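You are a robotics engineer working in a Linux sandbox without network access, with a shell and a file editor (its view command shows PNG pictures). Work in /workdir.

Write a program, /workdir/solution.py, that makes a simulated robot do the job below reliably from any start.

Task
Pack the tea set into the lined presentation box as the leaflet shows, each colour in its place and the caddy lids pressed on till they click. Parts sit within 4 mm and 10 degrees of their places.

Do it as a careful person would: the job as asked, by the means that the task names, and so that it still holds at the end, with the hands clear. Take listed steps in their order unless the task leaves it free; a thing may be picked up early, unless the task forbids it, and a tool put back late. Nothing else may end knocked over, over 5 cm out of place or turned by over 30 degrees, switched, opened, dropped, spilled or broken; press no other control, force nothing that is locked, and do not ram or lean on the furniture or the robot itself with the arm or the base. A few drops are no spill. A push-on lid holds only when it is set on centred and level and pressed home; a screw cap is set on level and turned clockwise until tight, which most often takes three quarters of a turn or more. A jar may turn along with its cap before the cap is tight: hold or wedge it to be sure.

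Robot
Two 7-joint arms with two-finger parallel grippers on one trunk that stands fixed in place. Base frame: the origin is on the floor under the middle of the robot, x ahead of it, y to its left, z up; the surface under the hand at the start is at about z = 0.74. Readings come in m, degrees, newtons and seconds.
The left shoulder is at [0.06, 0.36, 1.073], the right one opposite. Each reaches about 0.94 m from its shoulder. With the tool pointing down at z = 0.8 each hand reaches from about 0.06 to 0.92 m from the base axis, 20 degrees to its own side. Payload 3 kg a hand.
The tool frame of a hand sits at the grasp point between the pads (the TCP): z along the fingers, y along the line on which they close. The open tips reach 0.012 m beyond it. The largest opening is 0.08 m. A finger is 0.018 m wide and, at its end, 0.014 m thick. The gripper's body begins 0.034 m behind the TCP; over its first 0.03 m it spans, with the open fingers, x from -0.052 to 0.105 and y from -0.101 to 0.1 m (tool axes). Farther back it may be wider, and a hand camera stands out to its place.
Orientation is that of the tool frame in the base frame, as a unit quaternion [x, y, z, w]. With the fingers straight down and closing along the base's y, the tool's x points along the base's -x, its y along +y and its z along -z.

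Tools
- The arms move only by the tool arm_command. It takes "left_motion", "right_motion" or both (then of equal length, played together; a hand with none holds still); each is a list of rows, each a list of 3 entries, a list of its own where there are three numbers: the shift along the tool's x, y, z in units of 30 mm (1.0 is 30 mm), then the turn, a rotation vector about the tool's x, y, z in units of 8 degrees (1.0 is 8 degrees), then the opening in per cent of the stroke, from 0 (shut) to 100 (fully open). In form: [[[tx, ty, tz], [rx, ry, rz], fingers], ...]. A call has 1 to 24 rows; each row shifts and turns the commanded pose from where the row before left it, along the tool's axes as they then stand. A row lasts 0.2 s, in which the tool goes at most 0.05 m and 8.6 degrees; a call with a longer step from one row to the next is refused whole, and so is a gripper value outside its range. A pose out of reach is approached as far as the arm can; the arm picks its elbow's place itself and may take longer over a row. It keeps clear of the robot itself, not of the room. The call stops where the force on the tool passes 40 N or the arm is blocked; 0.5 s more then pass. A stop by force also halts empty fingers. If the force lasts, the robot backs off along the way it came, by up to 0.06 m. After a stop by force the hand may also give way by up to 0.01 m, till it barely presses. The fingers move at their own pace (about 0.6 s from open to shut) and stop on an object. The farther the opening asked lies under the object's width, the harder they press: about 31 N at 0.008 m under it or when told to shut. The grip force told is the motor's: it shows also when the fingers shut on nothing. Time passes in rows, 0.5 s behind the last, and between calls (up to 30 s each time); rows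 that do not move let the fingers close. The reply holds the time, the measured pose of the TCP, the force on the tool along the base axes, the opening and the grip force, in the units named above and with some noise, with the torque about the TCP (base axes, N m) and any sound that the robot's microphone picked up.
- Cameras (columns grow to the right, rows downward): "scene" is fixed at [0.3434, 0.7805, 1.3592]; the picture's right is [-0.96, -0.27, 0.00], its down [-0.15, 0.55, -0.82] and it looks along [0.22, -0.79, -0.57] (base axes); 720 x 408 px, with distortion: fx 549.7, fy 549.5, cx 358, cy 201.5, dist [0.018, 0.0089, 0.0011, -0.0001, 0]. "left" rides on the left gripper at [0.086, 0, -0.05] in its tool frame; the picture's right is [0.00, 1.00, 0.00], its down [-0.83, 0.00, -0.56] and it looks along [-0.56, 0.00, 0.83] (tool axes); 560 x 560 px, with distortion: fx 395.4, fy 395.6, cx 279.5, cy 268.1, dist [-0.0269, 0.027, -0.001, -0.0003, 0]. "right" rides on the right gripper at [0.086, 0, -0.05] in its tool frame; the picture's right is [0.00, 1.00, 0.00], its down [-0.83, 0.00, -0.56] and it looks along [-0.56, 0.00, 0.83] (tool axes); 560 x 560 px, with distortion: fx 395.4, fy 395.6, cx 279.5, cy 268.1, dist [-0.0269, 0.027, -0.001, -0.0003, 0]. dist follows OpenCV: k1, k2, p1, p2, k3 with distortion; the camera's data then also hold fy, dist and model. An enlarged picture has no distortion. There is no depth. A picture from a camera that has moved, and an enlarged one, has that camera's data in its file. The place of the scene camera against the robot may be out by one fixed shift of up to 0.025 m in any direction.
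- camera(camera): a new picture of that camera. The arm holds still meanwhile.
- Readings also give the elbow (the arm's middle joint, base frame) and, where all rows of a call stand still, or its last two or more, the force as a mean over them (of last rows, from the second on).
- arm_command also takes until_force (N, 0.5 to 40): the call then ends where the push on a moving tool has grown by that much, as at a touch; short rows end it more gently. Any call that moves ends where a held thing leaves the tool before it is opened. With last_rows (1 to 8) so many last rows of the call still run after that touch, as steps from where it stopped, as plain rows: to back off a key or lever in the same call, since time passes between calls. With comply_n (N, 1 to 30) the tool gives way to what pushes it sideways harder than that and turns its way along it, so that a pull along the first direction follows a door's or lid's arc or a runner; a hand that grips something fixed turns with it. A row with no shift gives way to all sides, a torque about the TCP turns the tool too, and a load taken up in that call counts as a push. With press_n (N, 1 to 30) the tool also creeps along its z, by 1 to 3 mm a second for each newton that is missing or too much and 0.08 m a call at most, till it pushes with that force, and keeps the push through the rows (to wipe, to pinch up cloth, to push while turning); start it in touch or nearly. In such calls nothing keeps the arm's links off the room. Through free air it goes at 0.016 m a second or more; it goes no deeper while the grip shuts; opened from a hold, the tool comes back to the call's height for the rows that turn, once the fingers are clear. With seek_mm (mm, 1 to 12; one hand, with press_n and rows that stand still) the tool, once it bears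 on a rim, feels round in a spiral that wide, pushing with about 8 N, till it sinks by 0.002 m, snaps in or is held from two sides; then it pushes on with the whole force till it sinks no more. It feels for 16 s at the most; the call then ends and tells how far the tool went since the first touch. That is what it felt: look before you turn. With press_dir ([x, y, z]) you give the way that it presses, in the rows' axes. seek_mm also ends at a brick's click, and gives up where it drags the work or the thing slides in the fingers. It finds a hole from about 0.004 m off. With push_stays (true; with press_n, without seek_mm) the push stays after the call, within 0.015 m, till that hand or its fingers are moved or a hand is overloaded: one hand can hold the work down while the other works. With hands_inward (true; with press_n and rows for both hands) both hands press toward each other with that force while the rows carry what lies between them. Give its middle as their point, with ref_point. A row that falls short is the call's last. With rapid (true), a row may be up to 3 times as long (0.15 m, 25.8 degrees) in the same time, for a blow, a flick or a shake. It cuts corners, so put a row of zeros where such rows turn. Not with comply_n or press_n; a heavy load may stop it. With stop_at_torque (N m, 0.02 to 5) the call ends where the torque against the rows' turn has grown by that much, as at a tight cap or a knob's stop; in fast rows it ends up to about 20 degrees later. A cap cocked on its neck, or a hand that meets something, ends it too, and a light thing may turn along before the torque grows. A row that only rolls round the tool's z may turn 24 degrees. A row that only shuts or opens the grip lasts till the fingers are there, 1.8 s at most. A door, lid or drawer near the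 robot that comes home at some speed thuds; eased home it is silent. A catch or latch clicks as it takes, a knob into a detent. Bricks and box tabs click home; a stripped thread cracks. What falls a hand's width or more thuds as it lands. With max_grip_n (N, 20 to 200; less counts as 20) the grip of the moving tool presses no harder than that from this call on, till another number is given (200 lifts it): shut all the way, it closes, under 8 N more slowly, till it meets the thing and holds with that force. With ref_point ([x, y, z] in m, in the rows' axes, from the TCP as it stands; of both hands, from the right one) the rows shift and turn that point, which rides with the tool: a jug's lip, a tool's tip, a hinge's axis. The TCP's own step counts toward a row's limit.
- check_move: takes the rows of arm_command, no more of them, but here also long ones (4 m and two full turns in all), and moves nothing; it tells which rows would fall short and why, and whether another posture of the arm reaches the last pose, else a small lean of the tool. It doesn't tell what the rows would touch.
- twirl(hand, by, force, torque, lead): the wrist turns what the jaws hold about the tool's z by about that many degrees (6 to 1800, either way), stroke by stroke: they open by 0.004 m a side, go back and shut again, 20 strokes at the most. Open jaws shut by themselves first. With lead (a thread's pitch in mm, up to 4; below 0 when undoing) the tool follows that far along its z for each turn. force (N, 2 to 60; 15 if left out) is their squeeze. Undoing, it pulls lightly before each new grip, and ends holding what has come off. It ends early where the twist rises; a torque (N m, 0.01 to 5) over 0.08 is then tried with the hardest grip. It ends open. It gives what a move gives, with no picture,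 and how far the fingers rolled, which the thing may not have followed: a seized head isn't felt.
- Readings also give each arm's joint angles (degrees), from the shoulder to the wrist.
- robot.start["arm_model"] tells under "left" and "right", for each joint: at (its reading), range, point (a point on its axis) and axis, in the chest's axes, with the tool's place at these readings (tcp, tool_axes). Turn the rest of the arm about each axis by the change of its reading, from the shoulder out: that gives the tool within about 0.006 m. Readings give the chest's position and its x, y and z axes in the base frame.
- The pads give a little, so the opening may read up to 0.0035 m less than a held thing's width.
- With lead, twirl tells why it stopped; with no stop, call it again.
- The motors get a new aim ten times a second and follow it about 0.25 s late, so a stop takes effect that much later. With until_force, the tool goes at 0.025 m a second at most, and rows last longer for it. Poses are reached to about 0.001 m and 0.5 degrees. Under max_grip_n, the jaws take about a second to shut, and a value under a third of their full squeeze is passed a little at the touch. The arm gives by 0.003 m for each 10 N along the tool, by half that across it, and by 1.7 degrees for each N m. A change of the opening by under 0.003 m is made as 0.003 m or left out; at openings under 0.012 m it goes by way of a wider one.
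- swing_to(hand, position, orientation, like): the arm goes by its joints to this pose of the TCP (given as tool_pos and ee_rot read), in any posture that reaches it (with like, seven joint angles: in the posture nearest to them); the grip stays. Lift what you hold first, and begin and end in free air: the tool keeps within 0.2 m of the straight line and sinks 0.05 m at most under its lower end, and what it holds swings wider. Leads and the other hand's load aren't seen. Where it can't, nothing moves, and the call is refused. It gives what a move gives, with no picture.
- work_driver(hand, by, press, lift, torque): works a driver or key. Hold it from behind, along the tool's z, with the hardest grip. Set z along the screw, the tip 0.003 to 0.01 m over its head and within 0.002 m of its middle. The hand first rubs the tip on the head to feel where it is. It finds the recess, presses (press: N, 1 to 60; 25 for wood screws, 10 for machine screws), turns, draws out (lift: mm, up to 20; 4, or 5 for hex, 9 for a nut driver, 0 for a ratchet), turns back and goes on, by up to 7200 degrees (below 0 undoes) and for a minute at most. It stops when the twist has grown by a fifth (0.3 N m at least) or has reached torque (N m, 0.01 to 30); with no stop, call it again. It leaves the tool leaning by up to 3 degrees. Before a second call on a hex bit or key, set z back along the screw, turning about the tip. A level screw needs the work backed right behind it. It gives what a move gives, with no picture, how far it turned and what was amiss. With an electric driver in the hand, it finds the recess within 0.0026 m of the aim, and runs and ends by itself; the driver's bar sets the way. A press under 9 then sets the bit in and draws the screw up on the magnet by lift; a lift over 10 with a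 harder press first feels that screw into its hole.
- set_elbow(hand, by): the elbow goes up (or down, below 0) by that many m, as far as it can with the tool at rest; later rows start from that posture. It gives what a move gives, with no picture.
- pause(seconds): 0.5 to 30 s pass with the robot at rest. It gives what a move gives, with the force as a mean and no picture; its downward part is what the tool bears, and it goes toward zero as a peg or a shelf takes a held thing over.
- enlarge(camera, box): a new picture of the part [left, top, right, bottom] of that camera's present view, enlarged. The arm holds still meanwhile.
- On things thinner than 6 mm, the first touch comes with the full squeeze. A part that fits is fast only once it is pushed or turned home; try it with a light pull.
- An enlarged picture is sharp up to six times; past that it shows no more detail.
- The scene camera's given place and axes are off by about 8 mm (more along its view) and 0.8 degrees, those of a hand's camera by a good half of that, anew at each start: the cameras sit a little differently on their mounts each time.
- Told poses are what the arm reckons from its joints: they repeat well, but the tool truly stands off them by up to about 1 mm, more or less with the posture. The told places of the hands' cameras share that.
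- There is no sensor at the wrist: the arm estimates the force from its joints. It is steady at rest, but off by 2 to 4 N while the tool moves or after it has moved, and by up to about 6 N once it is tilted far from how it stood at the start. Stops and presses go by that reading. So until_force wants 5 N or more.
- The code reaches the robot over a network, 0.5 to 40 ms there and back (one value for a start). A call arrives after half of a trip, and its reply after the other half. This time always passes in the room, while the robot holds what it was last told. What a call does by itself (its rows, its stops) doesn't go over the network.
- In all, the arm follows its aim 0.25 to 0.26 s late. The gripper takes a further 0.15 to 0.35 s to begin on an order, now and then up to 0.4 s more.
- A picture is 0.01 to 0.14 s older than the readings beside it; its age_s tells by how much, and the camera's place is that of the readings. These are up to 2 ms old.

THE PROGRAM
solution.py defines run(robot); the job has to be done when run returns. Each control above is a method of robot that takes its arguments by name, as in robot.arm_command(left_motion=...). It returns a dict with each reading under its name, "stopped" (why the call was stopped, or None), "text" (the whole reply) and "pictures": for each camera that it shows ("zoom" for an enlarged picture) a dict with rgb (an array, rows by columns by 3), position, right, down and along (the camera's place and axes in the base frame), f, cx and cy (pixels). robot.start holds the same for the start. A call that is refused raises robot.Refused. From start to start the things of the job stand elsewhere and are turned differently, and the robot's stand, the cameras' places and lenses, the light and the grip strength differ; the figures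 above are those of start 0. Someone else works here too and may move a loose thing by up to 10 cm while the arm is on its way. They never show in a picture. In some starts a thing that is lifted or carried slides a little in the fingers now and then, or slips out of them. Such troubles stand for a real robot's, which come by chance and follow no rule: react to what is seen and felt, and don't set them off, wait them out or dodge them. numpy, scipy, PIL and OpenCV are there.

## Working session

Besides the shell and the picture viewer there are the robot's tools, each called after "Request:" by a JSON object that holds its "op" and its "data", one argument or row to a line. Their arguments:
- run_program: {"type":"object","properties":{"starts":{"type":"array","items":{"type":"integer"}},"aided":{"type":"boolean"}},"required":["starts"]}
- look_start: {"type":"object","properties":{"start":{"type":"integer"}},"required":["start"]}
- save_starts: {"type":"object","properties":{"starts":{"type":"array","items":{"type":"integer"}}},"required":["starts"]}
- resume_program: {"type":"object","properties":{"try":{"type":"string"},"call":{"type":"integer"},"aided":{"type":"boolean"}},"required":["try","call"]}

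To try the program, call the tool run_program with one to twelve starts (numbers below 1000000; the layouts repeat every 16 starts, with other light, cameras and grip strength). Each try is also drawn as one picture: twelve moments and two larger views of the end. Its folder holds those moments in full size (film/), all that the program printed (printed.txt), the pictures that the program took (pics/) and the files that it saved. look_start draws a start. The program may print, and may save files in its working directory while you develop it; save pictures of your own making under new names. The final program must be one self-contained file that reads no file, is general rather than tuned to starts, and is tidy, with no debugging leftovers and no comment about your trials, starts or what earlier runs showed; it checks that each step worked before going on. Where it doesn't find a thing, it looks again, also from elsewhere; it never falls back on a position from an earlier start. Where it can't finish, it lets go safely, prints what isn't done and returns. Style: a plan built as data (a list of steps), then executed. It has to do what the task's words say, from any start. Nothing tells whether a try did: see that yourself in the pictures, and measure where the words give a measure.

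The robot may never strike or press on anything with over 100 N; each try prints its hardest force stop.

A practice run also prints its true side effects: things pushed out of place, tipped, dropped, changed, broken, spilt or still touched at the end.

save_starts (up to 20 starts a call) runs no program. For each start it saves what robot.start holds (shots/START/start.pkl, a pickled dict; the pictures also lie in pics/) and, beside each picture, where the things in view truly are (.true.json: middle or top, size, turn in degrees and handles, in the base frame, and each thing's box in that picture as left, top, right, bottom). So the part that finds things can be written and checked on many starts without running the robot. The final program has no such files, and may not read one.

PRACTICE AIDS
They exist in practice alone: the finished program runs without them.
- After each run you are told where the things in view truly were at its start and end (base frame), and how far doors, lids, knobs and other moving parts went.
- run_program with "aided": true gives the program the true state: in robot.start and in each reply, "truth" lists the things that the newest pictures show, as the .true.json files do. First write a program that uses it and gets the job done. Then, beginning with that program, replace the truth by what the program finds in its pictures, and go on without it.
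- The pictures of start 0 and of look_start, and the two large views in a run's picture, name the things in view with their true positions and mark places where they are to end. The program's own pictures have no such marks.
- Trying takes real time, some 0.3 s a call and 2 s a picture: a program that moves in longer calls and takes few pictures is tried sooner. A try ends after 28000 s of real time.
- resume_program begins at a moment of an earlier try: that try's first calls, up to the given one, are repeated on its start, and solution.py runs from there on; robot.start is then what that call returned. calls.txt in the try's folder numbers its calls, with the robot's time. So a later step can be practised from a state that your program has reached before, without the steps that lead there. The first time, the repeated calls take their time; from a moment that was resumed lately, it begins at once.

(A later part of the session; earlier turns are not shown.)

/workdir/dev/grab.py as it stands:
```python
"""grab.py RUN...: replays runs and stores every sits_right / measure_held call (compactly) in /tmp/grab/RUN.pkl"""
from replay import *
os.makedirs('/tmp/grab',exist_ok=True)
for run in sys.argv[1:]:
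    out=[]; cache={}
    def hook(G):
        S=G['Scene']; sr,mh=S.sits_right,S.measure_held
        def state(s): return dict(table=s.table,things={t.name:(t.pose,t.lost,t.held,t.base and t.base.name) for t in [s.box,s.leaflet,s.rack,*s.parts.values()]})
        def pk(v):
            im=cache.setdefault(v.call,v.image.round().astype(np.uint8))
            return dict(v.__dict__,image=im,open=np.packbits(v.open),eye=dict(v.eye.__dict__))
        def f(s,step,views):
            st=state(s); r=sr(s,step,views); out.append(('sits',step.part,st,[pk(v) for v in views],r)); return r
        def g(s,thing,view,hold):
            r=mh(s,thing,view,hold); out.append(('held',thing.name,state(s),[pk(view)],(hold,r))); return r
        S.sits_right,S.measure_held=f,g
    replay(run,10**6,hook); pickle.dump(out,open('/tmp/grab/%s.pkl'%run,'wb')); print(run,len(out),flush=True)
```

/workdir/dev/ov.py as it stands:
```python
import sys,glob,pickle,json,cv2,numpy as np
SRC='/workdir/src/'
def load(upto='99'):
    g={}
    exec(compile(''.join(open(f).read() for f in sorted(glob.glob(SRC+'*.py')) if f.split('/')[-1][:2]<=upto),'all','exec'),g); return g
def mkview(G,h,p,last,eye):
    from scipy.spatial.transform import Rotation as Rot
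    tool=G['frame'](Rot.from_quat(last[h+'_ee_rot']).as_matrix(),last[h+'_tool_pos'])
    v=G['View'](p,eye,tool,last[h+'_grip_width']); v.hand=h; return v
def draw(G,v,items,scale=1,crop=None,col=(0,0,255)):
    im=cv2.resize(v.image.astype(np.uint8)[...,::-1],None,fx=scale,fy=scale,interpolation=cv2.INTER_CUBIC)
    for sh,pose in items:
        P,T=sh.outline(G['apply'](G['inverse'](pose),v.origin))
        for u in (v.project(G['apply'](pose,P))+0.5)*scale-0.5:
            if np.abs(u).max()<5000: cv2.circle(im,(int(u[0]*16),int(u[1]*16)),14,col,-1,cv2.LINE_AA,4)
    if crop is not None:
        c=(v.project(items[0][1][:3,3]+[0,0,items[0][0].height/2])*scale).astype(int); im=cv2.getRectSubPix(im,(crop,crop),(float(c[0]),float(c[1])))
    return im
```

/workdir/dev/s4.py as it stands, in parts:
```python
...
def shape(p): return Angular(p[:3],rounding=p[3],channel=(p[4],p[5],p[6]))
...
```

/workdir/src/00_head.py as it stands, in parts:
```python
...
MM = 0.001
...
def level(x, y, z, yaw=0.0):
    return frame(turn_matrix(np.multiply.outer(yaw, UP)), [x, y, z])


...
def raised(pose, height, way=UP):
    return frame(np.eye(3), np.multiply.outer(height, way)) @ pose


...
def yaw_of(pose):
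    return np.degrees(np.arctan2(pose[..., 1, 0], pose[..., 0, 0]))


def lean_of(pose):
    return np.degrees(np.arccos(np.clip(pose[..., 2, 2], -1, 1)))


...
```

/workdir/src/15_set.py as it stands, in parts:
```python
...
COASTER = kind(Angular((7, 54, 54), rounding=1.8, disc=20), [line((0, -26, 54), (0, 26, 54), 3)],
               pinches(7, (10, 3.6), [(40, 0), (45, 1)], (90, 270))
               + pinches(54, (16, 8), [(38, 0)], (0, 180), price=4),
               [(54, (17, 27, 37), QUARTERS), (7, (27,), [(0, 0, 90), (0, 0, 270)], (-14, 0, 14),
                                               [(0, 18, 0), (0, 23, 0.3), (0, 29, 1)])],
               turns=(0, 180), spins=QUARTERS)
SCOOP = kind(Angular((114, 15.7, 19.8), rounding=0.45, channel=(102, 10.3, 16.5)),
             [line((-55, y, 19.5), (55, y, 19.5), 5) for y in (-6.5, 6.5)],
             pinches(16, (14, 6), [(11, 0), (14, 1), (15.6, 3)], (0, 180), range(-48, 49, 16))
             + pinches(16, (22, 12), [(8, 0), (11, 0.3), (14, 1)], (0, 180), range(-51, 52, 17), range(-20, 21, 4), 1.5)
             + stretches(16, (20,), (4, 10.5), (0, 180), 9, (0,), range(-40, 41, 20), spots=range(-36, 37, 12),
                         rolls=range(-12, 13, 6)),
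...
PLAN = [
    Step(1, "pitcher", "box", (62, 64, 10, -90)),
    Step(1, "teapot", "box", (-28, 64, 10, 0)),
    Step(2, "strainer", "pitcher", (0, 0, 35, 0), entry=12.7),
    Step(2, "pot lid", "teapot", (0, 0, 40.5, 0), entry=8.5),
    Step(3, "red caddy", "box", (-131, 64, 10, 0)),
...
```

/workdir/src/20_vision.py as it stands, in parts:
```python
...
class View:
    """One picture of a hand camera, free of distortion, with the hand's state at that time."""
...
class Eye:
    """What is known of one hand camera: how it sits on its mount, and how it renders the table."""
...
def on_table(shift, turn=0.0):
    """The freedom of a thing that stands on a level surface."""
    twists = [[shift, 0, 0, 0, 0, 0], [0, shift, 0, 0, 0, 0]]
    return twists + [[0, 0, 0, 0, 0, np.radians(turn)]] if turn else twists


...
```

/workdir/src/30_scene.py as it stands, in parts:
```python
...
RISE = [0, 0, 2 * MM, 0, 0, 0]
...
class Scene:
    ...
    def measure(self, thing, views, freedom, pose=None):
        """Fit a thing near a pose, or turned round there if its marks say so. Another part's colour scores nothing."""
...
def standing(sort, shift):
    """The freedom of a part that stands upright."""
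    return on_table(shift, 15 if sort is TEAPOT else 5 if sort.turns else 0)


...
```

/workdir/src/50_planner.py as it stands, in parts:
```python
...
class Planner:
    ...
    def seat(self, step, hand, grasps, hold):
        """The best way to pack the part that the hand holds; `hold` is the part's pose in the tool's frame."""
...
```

```bash
cd /workdir/dev; export OMP_NUM_THREADS=1 OPENBLAS_NUM_THREADS=1; cat > gl.py <<'E'
"""loader for grab.py's records"""
from fv import *
def mkv(d):
    v=View.__new__(View); v.__dict__.update(d); e=Eye(); e.__dict__.update(d['eye']); v.eye=e
    v.image=v.image.astype(np.float32); v.open=np.unpackbits(v.open).reshape(v.image.shape[:2]); return v
def mks(st):
    S=Scene(); S.table=st['table']; T={t.name:t for t in [S.box,S.leaflet,S.rack,*S.parts.values()]}
    for n,(pose,lost,held,base) in st['things'].items(): T[n].pose,T[n].lost,T[n].held,T[n].base=pose,lost,held,base and T[base]
    return S
def records(kind,pat='*'):
    for f in sorted(glob.glob('/tmp/grab/%s.pkl'%pat)):
        for k,name,st,V,r in pickle.load(open(f,'rb')):
            if k==kind: yield f.split('/')[-1][:-4],name,st,V,r
STEP={s.part:s for s in PLAN}
E
cat > s6.py <<'E'
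from gl import *
import collections
T=collections.defaultdict(list)
for run,name,st,V,r in records('sits',sys.argv[1]):
    S=mks(st); V=[mkv(v) for v in V]; step=STEP[name]; part,seat=S[name],S.seat(step)
    start,freedom=level(*seat[:3,3],yaw_of(part.pose)),standing(part.kind,3*MM)
    tilts=[np.r_[0,0,0,np.radians(6)*axis] for axis in start[:3,1::-1].T]
    if part.kind is COASTER: freedom=on_table(MM,1)+tilts[:1]; tilts=tilts[1:]
    if part.kind is SCOOP: tilts=tilts[:1]
    m=S.measure(part,V,freedom,start)
    hs=[S.measure(part,V,freedom+[RISE]+tilts,raised(start,h*MM)) for h in (3,7,11)] if m.score<.9 else []
    hs=[h for h in hs if h.pose[2,3]>seat[2,3]+2*MM]; h=max(hs,key=lambda h:h.score,default=None)
    T[name.split()[-1] if 'coaster' not in name else 'coaster',len(V)>1].append((m.score,h.score-m.score if h else -1))
    if h and h.score>m.score+.05 or r is not True: print(run,name,len(V),V[0].call,r,'level %.2f seen %.2f'%(m.score,m.seen),h and 'higher %.2f z %.1f lean %.1f'%(h.score,(h.pose[2,3]-seat[2,3])*1e3,lean_of(h.pose)),flush=True)
for k,v in sorted(T.items()): v=np.array(v); print(k,len(v),'score',np.percentile(v[:,0],[0,10,50]).round(2),'gain max %.2f'%v[:,1].max())
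E
(python3 s6.py '032_start10*' > o1.txt 2>&1 &); python3 s6.py '032_start[19][1689]*' > o2.txt 2>&1; sleep 15; cat o1.txt o2.txt
```

```text
032_start100 pitcher 1 80 True level 0.92 seen 1.00 None
032_start100 teapot 1 93 True level 0.82 seen 1.00 higher 0.59 z 4.5 lean 2.3
032_start100 strainer 1 108 True level 0.92 seen 1.00 None
032_start100 pot lid 1 138 True level 0.83 seen 1.00 higher 0.77 z 6.3 lean 1.2
032_start100 red caddy 1 166 True level 0.93 seen 1.00 None
032_start100 green caddy 1 180 True level 0.94 seen 1.00 None
032_start100 red lid 1 195 True level 0.82 seen 1.00 higher 0.89 z 3.1 lean 0.5
032_start100 red lid 1 200 True level 0.83 seen 1.00 higher 0.85 z 3.6 lean 0.5
032_start100 green lid 1 215 True level 0.77 seen 1.00 higher 0.55 z 10.8 lean 1.8
032_start100 green lid 1 220 True level 0.82 seen 1.00 higher 0.57 z 6.2 lean 7.8
032_start100 green cup 1 234 True level 0.78 seen 1.00 higher 0.66 z 4.6 lean 3.1
032_start100 white cup 1 247 True level 0.83 seen 1.00 higher 0.60 z 9.7 lean 10.1
032_start100 yellow cup 1 260 True level 0.90 seen 1.00 higher 0.81 z 3.8 lean 3.1
032_start100 blue cup 1 273 True level 0.93 seen 1.00 None
032_start100 pink cup 1 286 True level 0.84 seen 1.00 higher 0.63 z 5.3 lean 4.3
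032_start100 black cup 1 299 True level 0.92 seen 1.00 None
032_start100 coaster 2 1 315 True level 0.84 seen 1.00 higher 0.61 z 5.4 lean 4.5
032_start100 coaster 3 1 328 True level 0.87 seen 1.00 higher 0.68 z 4.4 lean 3.0
032_start100 coaster 1 1 341 True level 0.87 seen 1.00 higher 0.85 z 6.6 lean 2.8
032_start100 coaster 4 1 354 True level 0.89 seen 1.00 higher 0.82 z 11.9 lean 3.2
032_start100 scoop 1 368 True level 0.97 seen 1.00 None
032_start100 strainer 3 371 True level 0.94 seen 3.00 None
032_start100 pot lid 3 371 True level 0.82 seen 3.00 higher 0.75 z 5.7 lean 7.1
032_start100 red lid 3 371 True level 0.83 seen 2.59 higher 0.64 z 10.2 lean 1.8
032_start100 green lid 3 371 True level 0.86 seen 2.63 higher 0.72 z 12.2 lean 4.1
032_start100 green cup 3 371 True level 0.63 seen 3.00 higher 0.57 z 2.6 lean 4.6
032_start100 white cup 3 371 True level 0.93 seen 3.00 None
032_start100 yellow cup 3 371 True level 0.82 seen 3.00 higher 0.66 z 5.9 lean 4.3
032_start100 blue cup 3 371 True level 0.76 seen 3.00 higher 0.71 z 8.1 lean 4.1
032_start100 pink cup 3 371 True level 0.92 seen 3.00 None
032_start100 black cup 3 371 True level 0.82 seen 3.00 higher 0.74 z 3.9 lean 2.5
032_start100 scoop 3 371 True level 0.98 seen 2.82 None
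032_start100 coaster 1 3 371 True level 0.84 seen 3.00 higher 0.59 z 10.8 lean 1.5
032_start100 coaster 2 3 371 True level 0.88 seen 2.88 higher 0.55 z 10.4 lean 2.8
032_start100 coaster 3 3 371 True level 0.86 seen 2.80 higher 0.55 z 9.0 lean 5.8
032_start100 coaster 4 3 371 True level 0.91 seen 2.77 None
032_start102 pitcher 1 52 True level 0.94 seen 1.00 None
032_start102 teapot 1 86 True level 0.81 seen 1.00 higher 0.45 z 10.5 lean 4.6
032_start102 strainer 1 101 True level 0.65 seen 1.00 higher 0.41 z 8.8 lean 0.5
032_start102 pot lid 1 118 True level 0.88 seen 1.00 higher 0.90 z 4.9 lean 1.7
032_start102 red caddy 1 134 True level 0.94 seen 1.00 None
032_start102 green caddy 1 150 True level 0.97 seen 1.00 None
032_start102 red lid 1 163 True level 0.85 seen 1.00 higher 0.83 z 2.0 lean 0.6
032_start102 red lid 1 168 True level 0.74 seen 1.00 higher 0.74 z 4.6 lean 9.7
032_start102 green lid 1 181 True level 0.86 seen 1.00 higher 0.70 z 6.1 lean 8.4
032_start102 green lid 1 186 True level 0.86 seen 1.00 higher 0.71 z 6.9 lean 8.4
032_start102 green cup 1 201 True level 0.84 seen 1.00 higher 0.75 z 3.1 lean 2.5
032_start102 white cup 1 214 True level 0.83 seen 1.00 higher 0.55 z 9.0 lean 6.0
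032_start102 yellow cup 1 228 True level 0.74 seen 1.00 higher 0.69 z 3.2 lean 3.5
032_start102 blue cup 1 244 True level 0.96 seen 1.00 None
032_start102 pink cup 1 258 True level 0.79 seen 1.00 higher 0.55 z 8.8 lean 2.7
032_start102 black cup 1 271 True level 0.89 seen 1.00 higher 0.79 z 3.5 lean 4.4
032_start102 coaster 1 1 285 True level 0.83 seen 1.00 higher 0.84 z 5.0 lean 2.0
032_start102 coaster 2 1 298 True level 0.79 seen 1.00 higher 0.68 z 6.1 lean 4.4
032_start102 coaster 3 1 311 True level 0.83 seen 1.00 higher 0.90 z 5.4 lean 2.7
032_start102 coaster 4 1 324 True level 0.76 seen 1.00 higher 0.88 z 4.8 lean 2.2
032_start102 scoop 1 358 False level 0.62 seen 1.00 higher 0.95 z 7.8 lean 4.7
032_start102 scoop 3 362 True level 0.71 seen 3.00 higher 0.95 z 7.9 lean 6.8
032_start102 strainer 3 369 True level 0.90 seen 3.00 higher 0.97 z 2.2 lean 0.6
032_start102 pot lid 3 369 True level 0.80 seen 3.00 higher 0.79 z 4.4 lean 5.8
032_start102 red lid 3 369 True level 0.71 seen 2.92 higher 0.55 z 11.7 lean 1.7
032_start102 green lid 3 369 True level 0.79 seen 2.82 higher 0.59 z 12.8 lean 4.9
032_start102 green cup 3 369 True level 0.86 seen 2.82 higher 0.89 z 2.1 lean 2.3
032_start102 white cup 3 369 True level 0.95 seen 3.00 None
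032_start102 yellow cup 3 369 True level 0.90 seen 3.00 None
032_start102 blue cup 3 369 True level 0.82 seen 3.00 higher 0.77 z 4.1 lean 2.1
032_start102 pink cup 3 369 True level 0.88 seen 3.00 None
032_start102 black cup 3 369 True level 0.85 seen 3.00 higher 0.58 z 11.1 lean 3.6
032_start102 scoop 3 369 True level 0.81 seen 3.00 higher 0.94 z 8.0 lean 6.6
032_start102 coaster 1 3 369 True level 0.85 seen 3.00 higher 0.55 z 9.2 lean 4.1
032_start102 coaster 2 3 369 True level 0.86 seen 3.00 None
032_start102 coaster 3 3 369 True level 0.88 seen 2.96 higher 0.46 z 10.5 lean 2.4
032_start102 coaster 4 3 369 True level 0.85 seen 2.86 higher 0.47 z 13.3 lean 3.0
032_start103 pitcher 1 51 True level 0.94 seen 1.00 None
032_start103 teapot 1 66 True level 0.81 seen 1.00 higher 0.55 z 3.3 lean 2.5
032_start103 strainer 1 82 True level 0.96 seen 1.00 None
032_start103 pot lid 1 96 True level 0.85 seen 1.00 higher 0.81 z 6.3 lean 1.5
032_start103 red caddy 1 110 True level 0.93 seen 1.00 None
032_start103 green caddy 1 123 True level 0.93 seen 1.00 None
032_start103 red lid 1 137 True level 0.84 seen 1.00 higher 0.88 z 2.3 lean 0.6
032_start103 red lid 1 142 True level 0.80 seen 1.00 higher 0.60 z 10.7 lean 3.9
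032_start103 green lid 1 155 True level 0.83 seen 1.00 higher 0.50 z 10.7 lean 4.3
032_start103 green lid 1 160 True level 0.71 seen 1.00 higher 0.55 z 7.7 lean 6.0
032_start103 green cup 1 174 True level 0.73 seen 1.00 higher 0.74 z 3.0 lean 2.7
032_start103 white cup 1 188 True level 0.87 seen 1.00 higher 0.70 z 3.9 lean 3.9
032_start103 yellow cup 1 220 True level 0.77 seen 1.00 higher 0.64 z 4.7 lean 2.6
032_start103 blue cup 1 233 True level 0.94 seen 1.00 None
032_start103 pink cup 1 246 True level 0.78 seen 1.00 higher 0.60 z 10.0 lean 10.0
032_start103 black cup 1 259 True level 0.89 seen 1.00 higher 0.76 z 3.2 lean 2.4
032_start103 coaster 1 1 277 True level 0.84 seen 1.00 higher 0.73 z 5.9 lean 3.1
032_start103 coaster 2 1 291 True level 0.95 seen 1.00 None
032_start103 coaster 3 1 308 True level 0.92 seen 1.00 None
032_start103 coaster 4 1 321 True level 0.86 seen 1.00 higher 0.93 z 4.8 lean 1.9
032_start103 scoop 1 345 True level 0.95 seen 1.00 None
032_start103 strainer 3 347 True level 0.96 seen 3.00 None
032_start103 pot lid 3 347 True level 0.71 seen 3.00 higher 0.75 z 3.7 lean 3.6
032_start103 red lid 3 347 True level 0.71 seen 2.62 higher 0.58 z 10.2 lean 3.1
032_start103 green lid 3 347 True level 0.70 seen 2.67 higher 0.61 z 11.7 lean 4.5
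032_start103 green cup 3 347 True level 0.66 seen 2.81 higher 0.58 z 10.5 lean 6.3
032_start103 white cup 3 347 True level 0.89 seen 3.00 higher 0.83 z 4.2 lean 3.2
032_start103 yellow cup 3 347 True level 0.83 seen 3.00 higher 0.76 z 3.8 lean 3.9
032_start103 blue cup 3 347 True level 0.65 seen 3.00 higher 0.55 z 10.6 lean 5.6
032_start103 pink cup 3 347 True level 0.79 seen 3.00 higher 0.65 z 4.6 lean 5.4
032_start103 black cup 3 347 True level 0.90 seen 3.00 higher 0.72 z 4.0 lean 1.6
032_start103 scoop 3 347 True level 0.97 seen 3.00 None
032_start103 coaster 1 3 347 True level 0.83 seen 3.00 higher 0.66 z 9.8 lean 3.1
032_start103 coaster 2 3 347 True level 0.86 seen 3.00 None
032_start103 coaster 3 3 347 True level 0.84 seen 3.00 higher 0.65 z 8.9 lean 3.3
032_start103 coaster 4 3 347 True level 0.86 seen 2.94 None
032_start104 pitcher 1 53 True level 0.92 seen 1.00 None
032_start104 teapot 1 68 True level 0.69 seen 1.00 higher 0.64 z 2.1 lean 1.1
032_start104 strainer 1 84 True level 0.95 seen 1.00 None
032_start104 pot lid 1 99 True level 0.83 seen 1.00 higher 0.81 z 6.3 lean 1.7
032_start104 red caddy 1 114 True level 0.92 seen 1.00 None
032_start104 green caddy 1 128 True level 0.92 seen 1.00 None
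032_start104 red lid 1 143 True level 0.82 seen 1.00 higher 0.72 z 6.5 lean 10.4
032_start104 red lid 1 149 True level 0.76 seen 1.00 higher 0.73 z 5.6 lean 9.7
032_start104 green lid 1 162 True level 0.74 seen 1.00 higher 0.54 z 11.3 lean 4.0
032_start104 green lid 1 167 True level 0.75 seen 1.00 higher 0.83 z 2.0 lean 1.4
032_start104 green cup 1 180 True level 0.87 seen 1.00 higher 0.67 z 10.1 lean 1.3
032_start104 white cup 1 195 True level 0.83 seen 1.00 higher 0.65 z 4.1 lean 3.3
032_start104 yellow cup 1 208 True level 0.76 seen 1.00 higher 0.69 z 4.4 lean 2.4
032_start104 blue cup 1 221 True level 0.89 seen 1.00 higher 0.73 z 3.5 lean 3.2
032_start104 pink cup 1 234 True level 0.82 seen 1.00 higher 0.69 z 2.0 lean 2.5
032_start104 black cup 1 247 True level 0.84 seen 1.00 higher 0.72 z 2.8 lean 3.1
032_start104 coaster 1 1 261 True level 0.84 seen 1.00 higher 0.76 z 5.9 lean 2.5
032_start104 coaster 2 1 274 True level 0.88 seen 1.00 higher 0.51 z 7.8 lean 0.2
032_start104 coaster 3 1 287 True level 0.88 seen 1.00 higher 0.82 z 5.5 lean 3.1
032_start104 coaster 4 1 300 True level 0.83 seen 1.00 higher 0.88 z 11.9 lean 5.5
032_start104 scoop 1 331 True level 0.96 seen 1.00 None
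032_start104 strainer 3 334 True level 0.90 seen 3.00 higher 0.92 z 2.3 lean 1.1
032_start104 pot lid 3 334 True level 0.76 seen 3.00 higher 0.69 z 6.7 lean 11.7
032_start104 red lid 3 334 True level 0.64 seen 2.58 higher 0.60 z 9.0 lean 2.6
032_start104 green lid 3 334 True level 0.82 seen 2.72 higher 0.87 z 3.5 lean 4.0
032_start104 green cup 3 334 True level 0.76 seen 3.00 higher 0.52 z 11.8 lean 2.8
032_start104 white cup 3 334 True level 0.95 seen 3.00 None
032_start104 yellow cup 3 334 True level 0.90 seen 3.00 higher 0.77 z 2.9 lean 3.9
032_start104 blue cup 3 334 True level 0.81 seen 3.00 higher 0.60 z 4.1 lean 6.2
032_start104 pink cup 3 334 True level 0.92 seen 3.00 None
032_start104 black cup 3 334 True level 0.81 seen 3.00 higher 0.58 z 11.3 lean 2.0
032_start104 scoop 3 334 True level 0.98 seen 2.79 None
032_start104 coaster 1 3 334 True level 0.81 seen 3.00 higher 0.56 z 10.6 lean 3.4
032_start104 coaster 2 3 334 True level 0.81 seen 2.87 None
032_start104 coaster 3 3 334 True level 0.85 seen 2.84 None
032_start104 coaster 4 3 334 True level 0.88 seen 2.73 higher 0.75 z 4.1 lean 2.4
032_start106 pitcher 1 52 True level 0.95 seen 1.00 None
032_start106 teapot 1 66 True level 0.69 seen 1.00 higher 0.53 z 5.8 lean 4.2
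032_start106 strainer 1 81 True level 0.92 seen 1.00 None
032_start106 pot lid 1 95 True level 0.89 seen 1.00 higher 0.86 z 3.1 lean 2.5
032_start106 red caddy 1 108 True level 0.93 seen 1.00 None
032_start106 green caddy 1 122 True level 0.92 seen 1.00 None
032_start106 red lid 1 135 True level 0.89 seen 1.00 higher 0.94 z 2.2 lean 0.4
032_start106 red lid 1 141 True level 0.92 seen 1.00 None
032_start106 green lid 1 154 True level 0.75 seen 1.00 higher 0.74 z 6.7 lean 10.2
032_start106 green lid 1 159 True level 0.77 seen 1.00 higher 0.78 z 6.8 lean 10.7
032_start106 green cup 1 173 True level 0.76 seen 1.00 higher 0.68 z 4.0 lean 3.1
032_start106 white cup 1 186 True level 0.88 seen 1.00 higher 0.71 z 4.2 lean 3.0
032_start106 yellow cup 1 199 True level 0.86 seen 1.00 higher 0.73 z 4.4 lean 3.8
032_start106 blue cup 1 212 True level 0.86 seen 1.00 higher 0.63 z 9.7 lean 7.1
032_start106 pink cup 1 225 True level 0.83 seen 1.00 higher 0.66 z 4.5 lean 4.0
032_start106 black cup 1 238 True level 0.86 seen 1.00 higher 0.61 z 6.2 lean 6.2
032_start106 scoop 1 253 True level 0.97 seen 1.00 None
032_start106 coaster 1 1 268 True level 0.91 seen 1.00 None
032_start106 coaster 2 1 281 True level 0.95 seen 1.00 None
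032_start106 coaster 3 1 299 True level 0.81 seen 1.00 higher 0.73 z 5.7 lean 2.8
032_start106 coaster 4 1 312 True level 0.93 seen 1.00 None
032_start106 strainer 3 315 True level 0.93 seen 3.00 None
032_start106 pot lid 3 315 True level 0.84 seen 3.00 higher 0.80 z 2.6 lean 6.0
032_start106 red lid 3 315 True level 0.83 seen 2.51 higher 0.64 z 10.6 lean 1.2
032_start106 green lid 3 315 True level 0.84 seen 2.53 higher 0.83 z 2.1 lean 3.6
032_start106 green cup 3 315 True level 0.70 seen 3.00 higher 0.51 z 11.2 lean 5.4
032_start106 white cup 3 315 True level 0.96 seen 3.00 None
032_start106 yellow cup 3 315 True level 0.91 seen 3.00 None
032_start106 blue cup 3 315 True level 0.80 seen 3.00 higher 0.57 z 9.4 lean 3.0
032_start106 pink cup 3 315 True level 0.96 seen 3.00 None
032_start106 black cup 3 315 True level 0.86 seen 3.00 higher 0.72 z 3.0 lean 0.6
032_start106 scoop 3 315 True level 0.97 seen 2.73 None
032_start106 coaster 1 3 315 True level 0.83 seen 3.00 higher 0.60 z 11.2 lean 2.4
032_start106 coaster 2 3 315 True level 0.83 seen 2.89 higher 0.58 z 9.9 lean 4.2
032_start106 coaster 3 3 315 True level 0.89 seen 2.83 None
032_start106 coaster 4 3 315 True level 0.93 seen 2.72 None
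032_start107 pitcher 1 53 True level 0.95 seen 1.00 None
032_start107 teapot 1 68 True level 0.84 seen 1.00 higher 0.58 z 4.2 lean 3.0
032_start107 strainer 1 85 True level 0.88 seen 1.00 higher 0.59 z 7.2 lean 4.2
032_start107 pot lid 1 102 True level 0.72 seen 1.00 higher 0.67 z 5.9 lean 2.1
032_start107 red caddy 1 116 True level 0.96 seen 1.00 None
032_start107 green caddy 1 131 True level 0.86 seen 1.00 higher 0.74 z 3.9 lean 3.7
032_start107 red lid 1 145 True level 0.77 seen 1.00 higher 0.87 z 2.3 lean 0.6
032_start107 red lid 1 153 True level 0.78 seen 1.00 higher 0.78 z 6.2 lean 8.3
032_start107 green lid 1 168 True level 0.77 seen 1.00 higher 0.60 z 7.4 lean 5.6
032_start107 green lid 1 173 True level 0.73 seen 1.00 higher 0.59 z 7.4 lean 4.6
032_start107 green cup 1 187 True level 0.77 seen 1.00 higher 0.75 z 3.1 lean 2.7
032_start107 white cup 1 200 True level 0.83 seen 1.00 higher 0.65 z 3.7 lean 3.6
032_start107 yellow cup 1 215 True level 0.64 seen 1.00 higher 0.66 z 3.4 lean 2.6
032_start107 blue cup 1 231 True level 0.91 seen 1.00 None
032_start107 pink cup 1 244 True level 0.84 seen 1.00 higher 0.71 z 4.3 lean 3.3
032_start107 black cup 1 257 True level 0.89 seen 1.00 higher 0.65 z 9.0 lean 5.2
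032_start107 coaster 1 1 274 True level 0.81 seen 1.00 higher 0.71 z 7.7 lean 3.6
032_start107 coaster 2 1 288 True level 0.84 seen 1.00 higher 0.66 z 5.5 lean 3.3
032_start107 coaster 3 1 306 True level 0.81 seen 1.00 higher 0.81 z 5.3 lean 2.2
032_start107 coaster 4 1 319 True level 0.82 seen 1.00 higher 0.78 z 10.4 lean 4.2
< truncated lines 202-254 >
...ax -0.11
('coaster', False) 28 score [0.76 0.81 0.85] gain max 0.12
('coaster', True) 28 score [0.76 0.79 0.84] gain max -0.13
('cup', False) 42 score [0.64 0.76 0.84] gain max 0.01
('cup', True) 42 score [0.63 0.76 0.86] gain max 0.03
('lid', False) 35 score [0.7  0.73 0.8 ] gain max 0.11
('lid', True) 21 score [0.64 0.66 0.72] gain max 0.05
('pitcher', False) 7 score [0.92 0.92 0.94] gain max -1.00
('scoop', False) 7 score [0.62 0.82 0.97] gain max 0.33
('scoop', True) 8 score [0.71 0.78 0.97] gain max 0.23
('strainer', False) 7 score [0.65 0.79 0.92] gain max -0.25
('strainer', True) 7 score [0.9  0.9  0.93] gain max 0.07
('teapot', False) 7 score [0.67 0.68 0.81] gain max -0.06
032_start110 pitcher 1 53 True level 0.92 seen 1.00 None
032_start110 teapot 1 67 True level 0.75 seen 1.00 higher 0.53 z 11.0 lean 5.2
032_start110 strainer 1 81 True level 0.94 seen 1.00 None
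032_start110 pot lid 1 113 True level 0.73 seen 1.00 higher 0.79 z 5.4 lean 3.8
032_start110 red caddy 1 127 True level 0.90 seen 1.00 higher 0.68 z 5.1 lean 2.5
032_start110 green caddy 1 141 True level 0.89 seen 1.00 higher 0.72 z 3.5 lean 3.9
032_start110 red lid 1 156 True level 0.73 seen 1.00 higher 0.86 z 2.2 lean 1.7
032_start110 red lid 1 161 True level 0.78 seen 1.00 higher 0.73 z 3.9 lean 1.3
032_start110 green lid 1 175 True level 0.86 seen 1.00 higher 0.82 z 2.6 lean 0.7
032_start110 green lid 1 180 True level 0.72 seen 1.00 higher 0.76 z 4.9 lean 10.6
032_start110 green cup 1 194 True level 0.75 seen 1.00 higher 0.51 z 9.8 lean 6.2
032_start110 yellow cup 1 207 True level 0.82 seen 1.00 higher 0.70 z 4.0 lean 3.2
032_start110 blue cup 1 220 True level 0.89 seen 1.00 higher 0.72 z 4.0 lean 2.8
032_start110 pink cup 1 235 True level 0.75 seen 1.00 higher 0.70 z 3.4 lean 2.5
032_start110 black cup 1 248 True level 0.90 seen 1.00 None
032_start110 white cup 1 264 True level 0.80 seen 1.00 higher 0.50 z 11.7 lean 9.0
032_start110 coaster 1 1 281 True level 0.81 seen 1.00 higher 0.74 z 6.5 lean 3.7
032_start110 coaster 2 1 294 True level 0.91 seen 1.00 None
032_start110 coaster 3 1 309 True level 0.81 seen 1.00 higher 0.66 z 4.0 lean 2.9
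032_start110 coaster 4 1 324 True level 0.83 seen 1.00 higher 0.67 z 4.2 lean 1.8
032_start110 scoop 1 348 True level 0.95 seen 1.00 None
032_start110 strainer 3 350 True level 0.92 seen 3.00 None
032_start110 pot lid 3 350 True level 0.69 seen 3.00 higher 0.73 z 2.4 lean 2.3
032_start110 red lid 3 350 True level 0.83 seen 2.62 higher 0.84 z 2.4 lean 2.7
032_start110 green lid 3 350 True level 0.70 seen 2.56 higher 0.62 z 10.5 lean 2.9
032_start110 green cup 3 350 True level 0.76 seen 2.67 higher 0.56 z 11.2 lean 7.2
032_start110 white cup 3 350 True level 0.94 seen 3.00 None
032_start110 yellow cup 3 350 True level 0.90 seen 3.00 None
032_start110 blue cup 3 350 True level 0.73 seen 3.00 higher 0.49 z 10.3 lean 2.9
032_start110 pink cup 3 350 True level 0.91 seen 3.00 None
032_start110 black cup 3 350 True level 0.79 seen 3.00 higher 0.66 z 5.1 lean 2.0
032_start110 scoop 3 350 True level 0.97 seen 3.00 None
032_start110 coaster 1 3 350 True level 0.74 seen 3.00 higher 0.63 z 2.3 lean 2.3
032_start110 coaster 2 3 350 True level 0.79 seen 3.00 higher 0.57 z 9.1 lean 3.3
032_start110 coaster 3 3 350 True level 0.82 seen 3.00 higher 0.56 z 10.1 lean 4.6
032_start110 coaster 4 3 350 True level 0.80 seen 2.94 higher 0.53 z 7.4 lean 5.1
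032_start111 pitcher 1 53 True level 0.92 seen 1.00 None
032_start111 teapot 1 66 True level 0.79 seen 1.00 higher 0.71 z 2.5 lean 1.7
032_start111 strainer 1 80 True level 0.93 seen 1.00 None
032_start111 pot lid 1 95 True level 0.70 seen 1.00 higher 0.50 z 8.6 lean 7.2
032_start111 red caddy 1 111 True level 0.91 seen 1.00 None
032_start111 green caddy 1 124 True level 0.90 seen 1.00 higher 0.70 z 3.6 lean 3.2
032_start111 red lid 1 140 True level 0.79 seen 1.00 higher 0.84 z 3.1 lean 0.6
032_start111 red lid 1 145 True level 0.72 seen 1.00 higher 0.52 z 6.9 lean 6.5
032_start111 green lid 1 160 True level 0.90 seen 1.00 None
032_start111 green lid 1 165 True level 0.73 seen 1.00 higher 0.75 z 4.9 lean 8.8
032_start111 green cup 1 179 True level 0.79 seen 1.00 higher 0.64 z 5.0 lean 4.6
032_start111 white cup 1 192 True level 0.90 seen 1.00 higher 0.71 z 3.8 lean 3.1
032_start111 yellow cup 1 228 True level 0.83 seen 1.00 higher 0.69 z 2.7 lean 2.7
032_start111 blue cup 1 243 True level 0.91 seen 1.00 None
032_start111 pink cup 1 256 True level 0.83 seen 1.00 higher 0.77 z 3.5 lean 3.2
032_start111 black cup 1 269 True level 0.92 seen 1.00 None
032_start111 coaster 1 1 289 True level 0.86 seen 1.00 higher 0.64 z 3.7 lean 2.4
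032_start111 coaster 2 1 302 True level 0.89 seen 1.00 higher 0.69 z 4.3 lean 3.0
032_start111 coaster 3 1 315 True level 0.92 seen 1.00 None
032_start111 coaster 4 1 328 True level 0.83 seen 1.00 higher 0.80 z 7.1 lean 3.2
032_start111 scoop 1 353 True level 0.93 seen 1.00 None
032_start111 strainer 3 355 True level 0.95 seen 3.00 None
032_start111 pot lid 3 355 True level 0.70 seen 3.00 higher 0.78 z 3.1 lean 6.3
032_start111 red lid 3 355 True level 0.70 seen 2.66 higher 0.57 z 11.2 lean 1.9
032_start111 green lid 3 355 True level 0.73 seen 2.73 higher 0.65 z 8.2 lean 2.9
032_start111 green cup 3 355 True level 0.77 seen 2.87 higher 0.55 z 12.1 lean 9.5
032_start111 white cup 3 355 True level 0.95 seen 3.00 None
032_start111 yellow cup 3 355 True level 0.90 seen 3.00 None
032_start111 blue cup 3 355 True level 0.74 seen 3.00 higher 0.66 z 5.4 lean 3.6
032_start111 pink cup 3 355 True level 0.93 seen 3.00 None
032_start111 black cup 3 355 True level 0.83 seen 3.00 higher 0.68 z 9.9 lean 5.6
032_start111 scoop 3 355 True level 0.96 seen 3.00 None
032_start111 coaster 1 3 355 True level 0.79 seen 3.00 higher 0.61 z 8.8 lean 1.1
032_start111 coaster 2 3 355 True level 0.82 seen 3.00 higher 0.52 z 11.4 lean 1.1
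032_start111 coaster 3 3 355 True level 0.79 seen 3.00 higher 0.56 z 9.6 lean 2.4
032_start111 coaster 4 3 355 True level 0.83 seen 2.94 higher 0.48 z 9.3 lean 1.9
032_start96 pitcher 1 52 True level 0.94 seen 1.00 None
032_start96 teapot 1 67 True level 0.84 seen 1.00 higher 0.51 z 9.8 lean 5.6
032_start96 pot lid 1 81 True level 0.84 seen 1.00 higher 0.85 z 2.7 lean 3.4
032_start96 pitcher 2 93 None level 0.00 seen 0.00 higher 0.00 z 3.0 lean 0.0
032_start96 pitcher 3 99 True level 0.84 seen 3.00 higher 0.53 z 8.4 lean 2.2
032_start96 strainer 1 115 True level 0.87 seen 1.00 higher 0.69 z 7.0 lean 5.7
032_start96 red caddy 1 198 True level 0.90 seen 1.00 None
032_start96 green caddy 1 212 True level 0.89 seen 1.00 higher 0.77 z 3.5 lean 3.7
032_start96 red lid 1 228 True level 0.79 seen 1.00 higher 0.89 z 2.7 lean 2.4
032_start96 red lid 1 233 True level 0.72 seen 1.00 higher 0.72 z 6.8 lean 4.6
032_start96 green lid 1 247 True level 0.84 seen 1.00 higher 0.66 z 10.9 lean 5.3
032_start96 green lid 1 252 True level 0.78 seen 1.00 higher 0.60 z 7.9 lean 7.4
032_start96 green cup 1 267 True level 0.72 seen 1.00 higher 0.58 z 10.3 lean 3.4
032_start96 white cup 1 280 True level 0.82 seen 1.00 higher 0.59 z 9.7 lean 9.0
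032_start96 yellow cup 1 293 True level 0.74 seen 1.00 higher 0.60 z 6.1 lean 4.7
032_start96 blue cup 1 306 True level 0.90 seen 1.00 None
032_start96 pink cup 1 319 True level 0.84 seen 1.00 higher 0.74 z 2.4 lean 1.5
032_start96 black cup 1 332 True level 0.85 seen 1.00 higher 0.61 z 4.4 lean 2.0
032_start96 coaster 1 1 347 True level 0.82 seen 1.00 higher 0.71 z 5.9 lean 2.9
032_start96 coaster 2 1 361 True level 0.94 seen 1.00 None
032_start96 coaster 3 1 380 True level 0.82 seen 1.00 higher 0.87 z 5.9 lean 3.0
032_start96 coaster 4 1 398 True level 0.90 seen 1.00 None
032_start96 scoop 1 425 True level 0.97 seen 1.00 None
032_start96 strainer 3 428 True level 0.93 seen 3.00 None
032_start96 pot lid 3 428 True level 0.79 seen 3.00 higher 0.76 z 3.9 lean 8.5
032_start96 red lid 3 428 True level 0.68 seen 2.62 higher 0.64 z 8.8 lean 0.7
032_start96 green lid 3 428 True level 0.76 seen 2.67 higher 0.63 z 11.2 lean 0.8
032_start96 green cup 3 428 None level 0.59 seen 3.00 higher 0.54 z 11.2 lean 4.5
032_start96 green cup 3 435 True level 0.69 seen 3.00 higher 0.56 z 6.3 lean 4.7
032_start96 white cup 3 428 True level 0.94 seen 3.00 None
032_start96 yellow cup 3 428 True level 0.90 seen 3.00 None
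032_start96 blue cup 3 428 True level 0.69 seen 3.00 higher 0.61 z 9.2 lean 4.5
032_start96 pink cup 3 428 True level 0.90 seen 3.00 None
032_start96 black cup 3 428 True level 0.84 seen 3.00 higher 0.70 z 8.9 lean 1.2
032_start96 scoop 3 428 True level 0.98 seen 2.88 None
032_start96 coaster 1 3 428 True level 0.83 seen 3.00 higher 0.58 z 9.5 lean 3.5
032_start96 coaster 2 3 428 True level 0.88 seen 2.88 None
032_start96 coaster 3 3 428 True level 0.86 seen 2.84 higher 0.57 z 11.2 lean 6.6
032_start96 coaster 4 3 428 True level 0.94 seen 2.69 None
032_start98 pitcher 1 53 True level 0.91 seen 1.00 None
032_start98 teapot 1 82 True level 0.76 seen 1.00 higher 0.69 z 2.2 lean 0.7
032_start98 pot lid 1 95 True level 0.72 seen 1.00 higher 0.72 z 2.8 lean 1.5
032_start98 strainer 1 112 True level 0.91 seen 1.00 None
032_start98 red caddy 1 125 True level 0.96 seen 1.00 None
032_start98 green caddy 1 139 True level 0.93 seen 1.00 None
032_start98 red lid 1 154 True level 0.78 seen 1.00 higher 0.86 z 2.6 lean 0.3
032_start98 red lid 1 159 True level 0.65 seen 1.00 higher 0.73 z 6.1 lean 6.1
032_start98 green lid 1 175 True level 0.77 seen 1.00 higher 0.73 z 7.1 lean 7.9
032_start98 green lid 1 180 True level 0.79 seen 1.00 higher 0.52 z 11.4 lean 3.5
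032_start98 green cup 1 195 True level 0.81 seen 1.00 higher 0.59 z 4.5 lean 4.2
032_start98 white cup 1 208 True level 0.79 seen 1.00 higher 0.34 z 10.3 lean 3.9
032_start98 yellow cup 1 221 True level 0.74 seen 1.00 higher 0.65 z 3.1 lean 1.9
032_start98 blue cup 1 234 True level 0.94 seen 1.00 None
032_start98 pink cup 1 248 True level 0.82 seen 1.00 higher 0.67 z 3.8 lean 2.1
032_start98 black cup 1 261 True level 0.88 seen 1.00 higher 0.68 z 3.9 lean 4.6
032_start98 scoop 1 276 True level 0.95 seen 1.00 None
032_start98 coaster 2 1 290 True level 0.88 seen 1.00 higher 0.43 z 8.2 lean 0.8
032_start98 coaster 3 1 305 True level 0.86 seen 1.00 higher 0.68 z 4.9 lean 3.6
032_start98 coaster 4 1 323 True level 0.89 seen 1.00 higher 0.85 z 5.8 lean 2.5
032_start98 coaster 1 1 337 True level 0.91 seen 0.90 None
032_start98 strainer 3 340 True level 0.90 seen 3.00 None
032_start98 pot lid 3 340 True level 0.72 seen 3.00 higher 0.65 z 6.6 lean 5.3
032_start98 red lid 3 340 True level 0.64 seen 2.71 higher 0.60 z 9.1 lean 2.0
032_start98 green lid 3 340 True level 0.82 seen 2.67 higher 0.85 z 2.9 lean 4.3
032_start98 green cup 3 340 True level 0.67 seen 3.00 higher 0.52 z 11.4 lean 5.6
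032_start98 white cup 3 340 True level 0.94 seen 3.00 None
032_start98 yellow cup 3 340 True level 0.89 seen 3.00 higher 0.69 z 5.0 lean 6.7
032_start98 blue cup 3 340 True level 0.77 seen 3.00 higher 0.61 z 5.9 lean 6.1
032_start98 pink cup 3 340 True level 0.92 seen 3.00 None
032_start98 black cup 3 340 True level 0.79 seen 3.00 higher 0.72 z 3.3 lean 1.8
032_start98 scoop 3 340 True level 0.98 seen 2.91 None
032_start98 coaster 1 3 340 True level 0.81 seen 3.00 higher 0.68 z 3.5 lean 0.8
032_start98 coaster 2 3 340 True level 0.81 seen 2.88 higher 0.54 z 8.3 lean 3.5
032_start98 coaster 3 3 340 True level 0.85 seen 2.84 higher 0.49 z 10.7 lean 5.1
032_start98 coaster 4 3 340 True level 0.87 seen 2.66 None
032_start99 pitcher 1 52 True level 0.94 seen 1.00 None
032_start99 teapot 1 81 True level 0.71 seen 1.00 higher 0.49 z 10.0 lean 3.6
032_start99 pitcher 2 95 True level 0.95 seen 0.92 None
032_start99 strainer 1 105 True level 0.93 seen 1.00 None
032_start99 pot lid 1 121 True level 0.87 seen 1.00 higher 0.91 z 6.4 lean 0.5
032_start99 red caddy 1 137 True level 0.95 seen 1.00 None
032_start99 green caddy 1 150 True level 0.94 seen 1.00 None
032_start99 red lid 1 165 True level 0.77 seen 1.00 higher 0.74 z 7.1 lean 9.4
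032_start99 red lid 1 170 True level 0.77 seen 1.00 higher 0.73 z 7.4 lean 10.2
032_start99 green lid 1 184 True level 0.87 seen 1.00 higher 0.57 z 11.5 lean 1.8
032_start99 green lid 1 189 True level 0.82 seen 1.00 higher 0.71 z 6.4 lean 9.8
032_start99 green cup 1 203 True level 0.70 seen 1.00 higher 0.61 z 4.4 lean 4.0
032_start99 white cup 1 216 True level 0.82 seen 1.00 higher 0.55 z 10.1 lean 7.6
032_start99 yellow cup 1 230 True level 0.70 seen 1.00 higher 0.62 z 3.4 lean 3.8
032_start99 blue cup 1 243 True level 0.88 seen 1.00 higher 0.65 z 4.4 lean 3.7
032_start99 pink cup 1 256 True level 0.81 seen 1.00 higher 0.64 z 4.1 lean 2.1
032_start99 black cup 1 269 True level 0.76 seen 1.00 higher 0.75 z 3.1 lean 3.1
032_start99 coaster 2 1 286 True level 0.93 seen 1.00 None
032_start99 coaster 1 1 300 True level 0.94 seen 0.88 None
032_start99 coaster 3 1 313 True level 0.72 seen 1.00 higher 0.84 z 8.2 lean 3.8
032_start99 coaster 4 1 326 True level 0.81 seen 1.00 higher 0.91 z 10.5 lean 4.0
032_start99 scoop 1 352 True level 0.97 seen 1.00 None
032_start99 strainer 3 354 True level 0.95 seen 3.00 None
032_start99 pot lid 3 354 True level 0.91 seen 3.00 None
032_start99 red lid 3 354 True level 0.88 seen 2.69 higher 0.89 z 2.6 lean 2.5
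032_start99 green lid 3 354 True level 0.91 seen 2.45 None
032_start99 green cup 3 354 True level 0.68 seen 2.60 higher 0.61 z 6.3 lean 5.5
032_start99 white cup 3 354 True level 0.95 seen 3.00 None
032_start99 yellow cup 3 354 True level 0.81 seen 3.00 higher 0.59 z 6.7 lean 10.6
032_start99 blue cup 3 354 True level 0.75 seen 3.00 higher 0.71 z 2.2 lean 4.8
032_start99 pink cup 3 354 True level 0.84 seen 3.00 higher 0.66 z 4.9 lean 8.0
032_start99 black cup 3 354 True level 0.90 seen 3.00 None
032_start99 scoop 3 354 True level 0.98 seen 3.00 None
032_start99 coaster 1 3 354 True level 0.85 seen 3.00 higher 0.65 z 9.6 lean 3.4
032_start99 coaster 2 3 354 True level 0.82 seen 3.00 higher 0.52 z 10.9 lean 2.4
032_start99 coaster 3 3 354 True level 0.83 seen 3.00 higher 0.59 z 9.0 lean 3.9
032_start99 coaster 4 3 354 True level 0.89 seen 2.96 higher 0.61 z 11.6 lean 3.4
('caddy', False) 10 score [0.89 0.89 0.91] gain max -0.12
('coaster', False) 20 score [0.72 0.81 0.87] gain max 0.12
('coaster', True) 20 score [0.74 0.79 0.83] gain max -0.11
('cup', False) 30 score [0.7  0.74 0.82] gain max -0.01
('cup', True) 31 score [0.59 0.69 0.84] gain max -0.04
('lid', False) 25 score [0.65 0.72 0.78] gain max 0.13
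('lid', True) 15 score [0.64 0.69 0.73] gain max 0.08
('pitcher', False) 5 score [0.91 0.91 0.92] gain max -1.00
('pitcher', True) 3 score [0.   0.17 0.84] gain max 0.00
('scoop', False) 5 score [0.93 0.94 0.95] gain max -1.00
('scoop', True) 5 score [0.96 0.97 0.98] gain max -1.00
('strainer', False) 5 score [0.87 0.89 0.93] gain max -0.19
('strainer', True) 5 score [0.9  0.91 0.93] gain max -1.00
('teapot', False) 5 score [0.71 0.73 0.76] gain max -0.07
```

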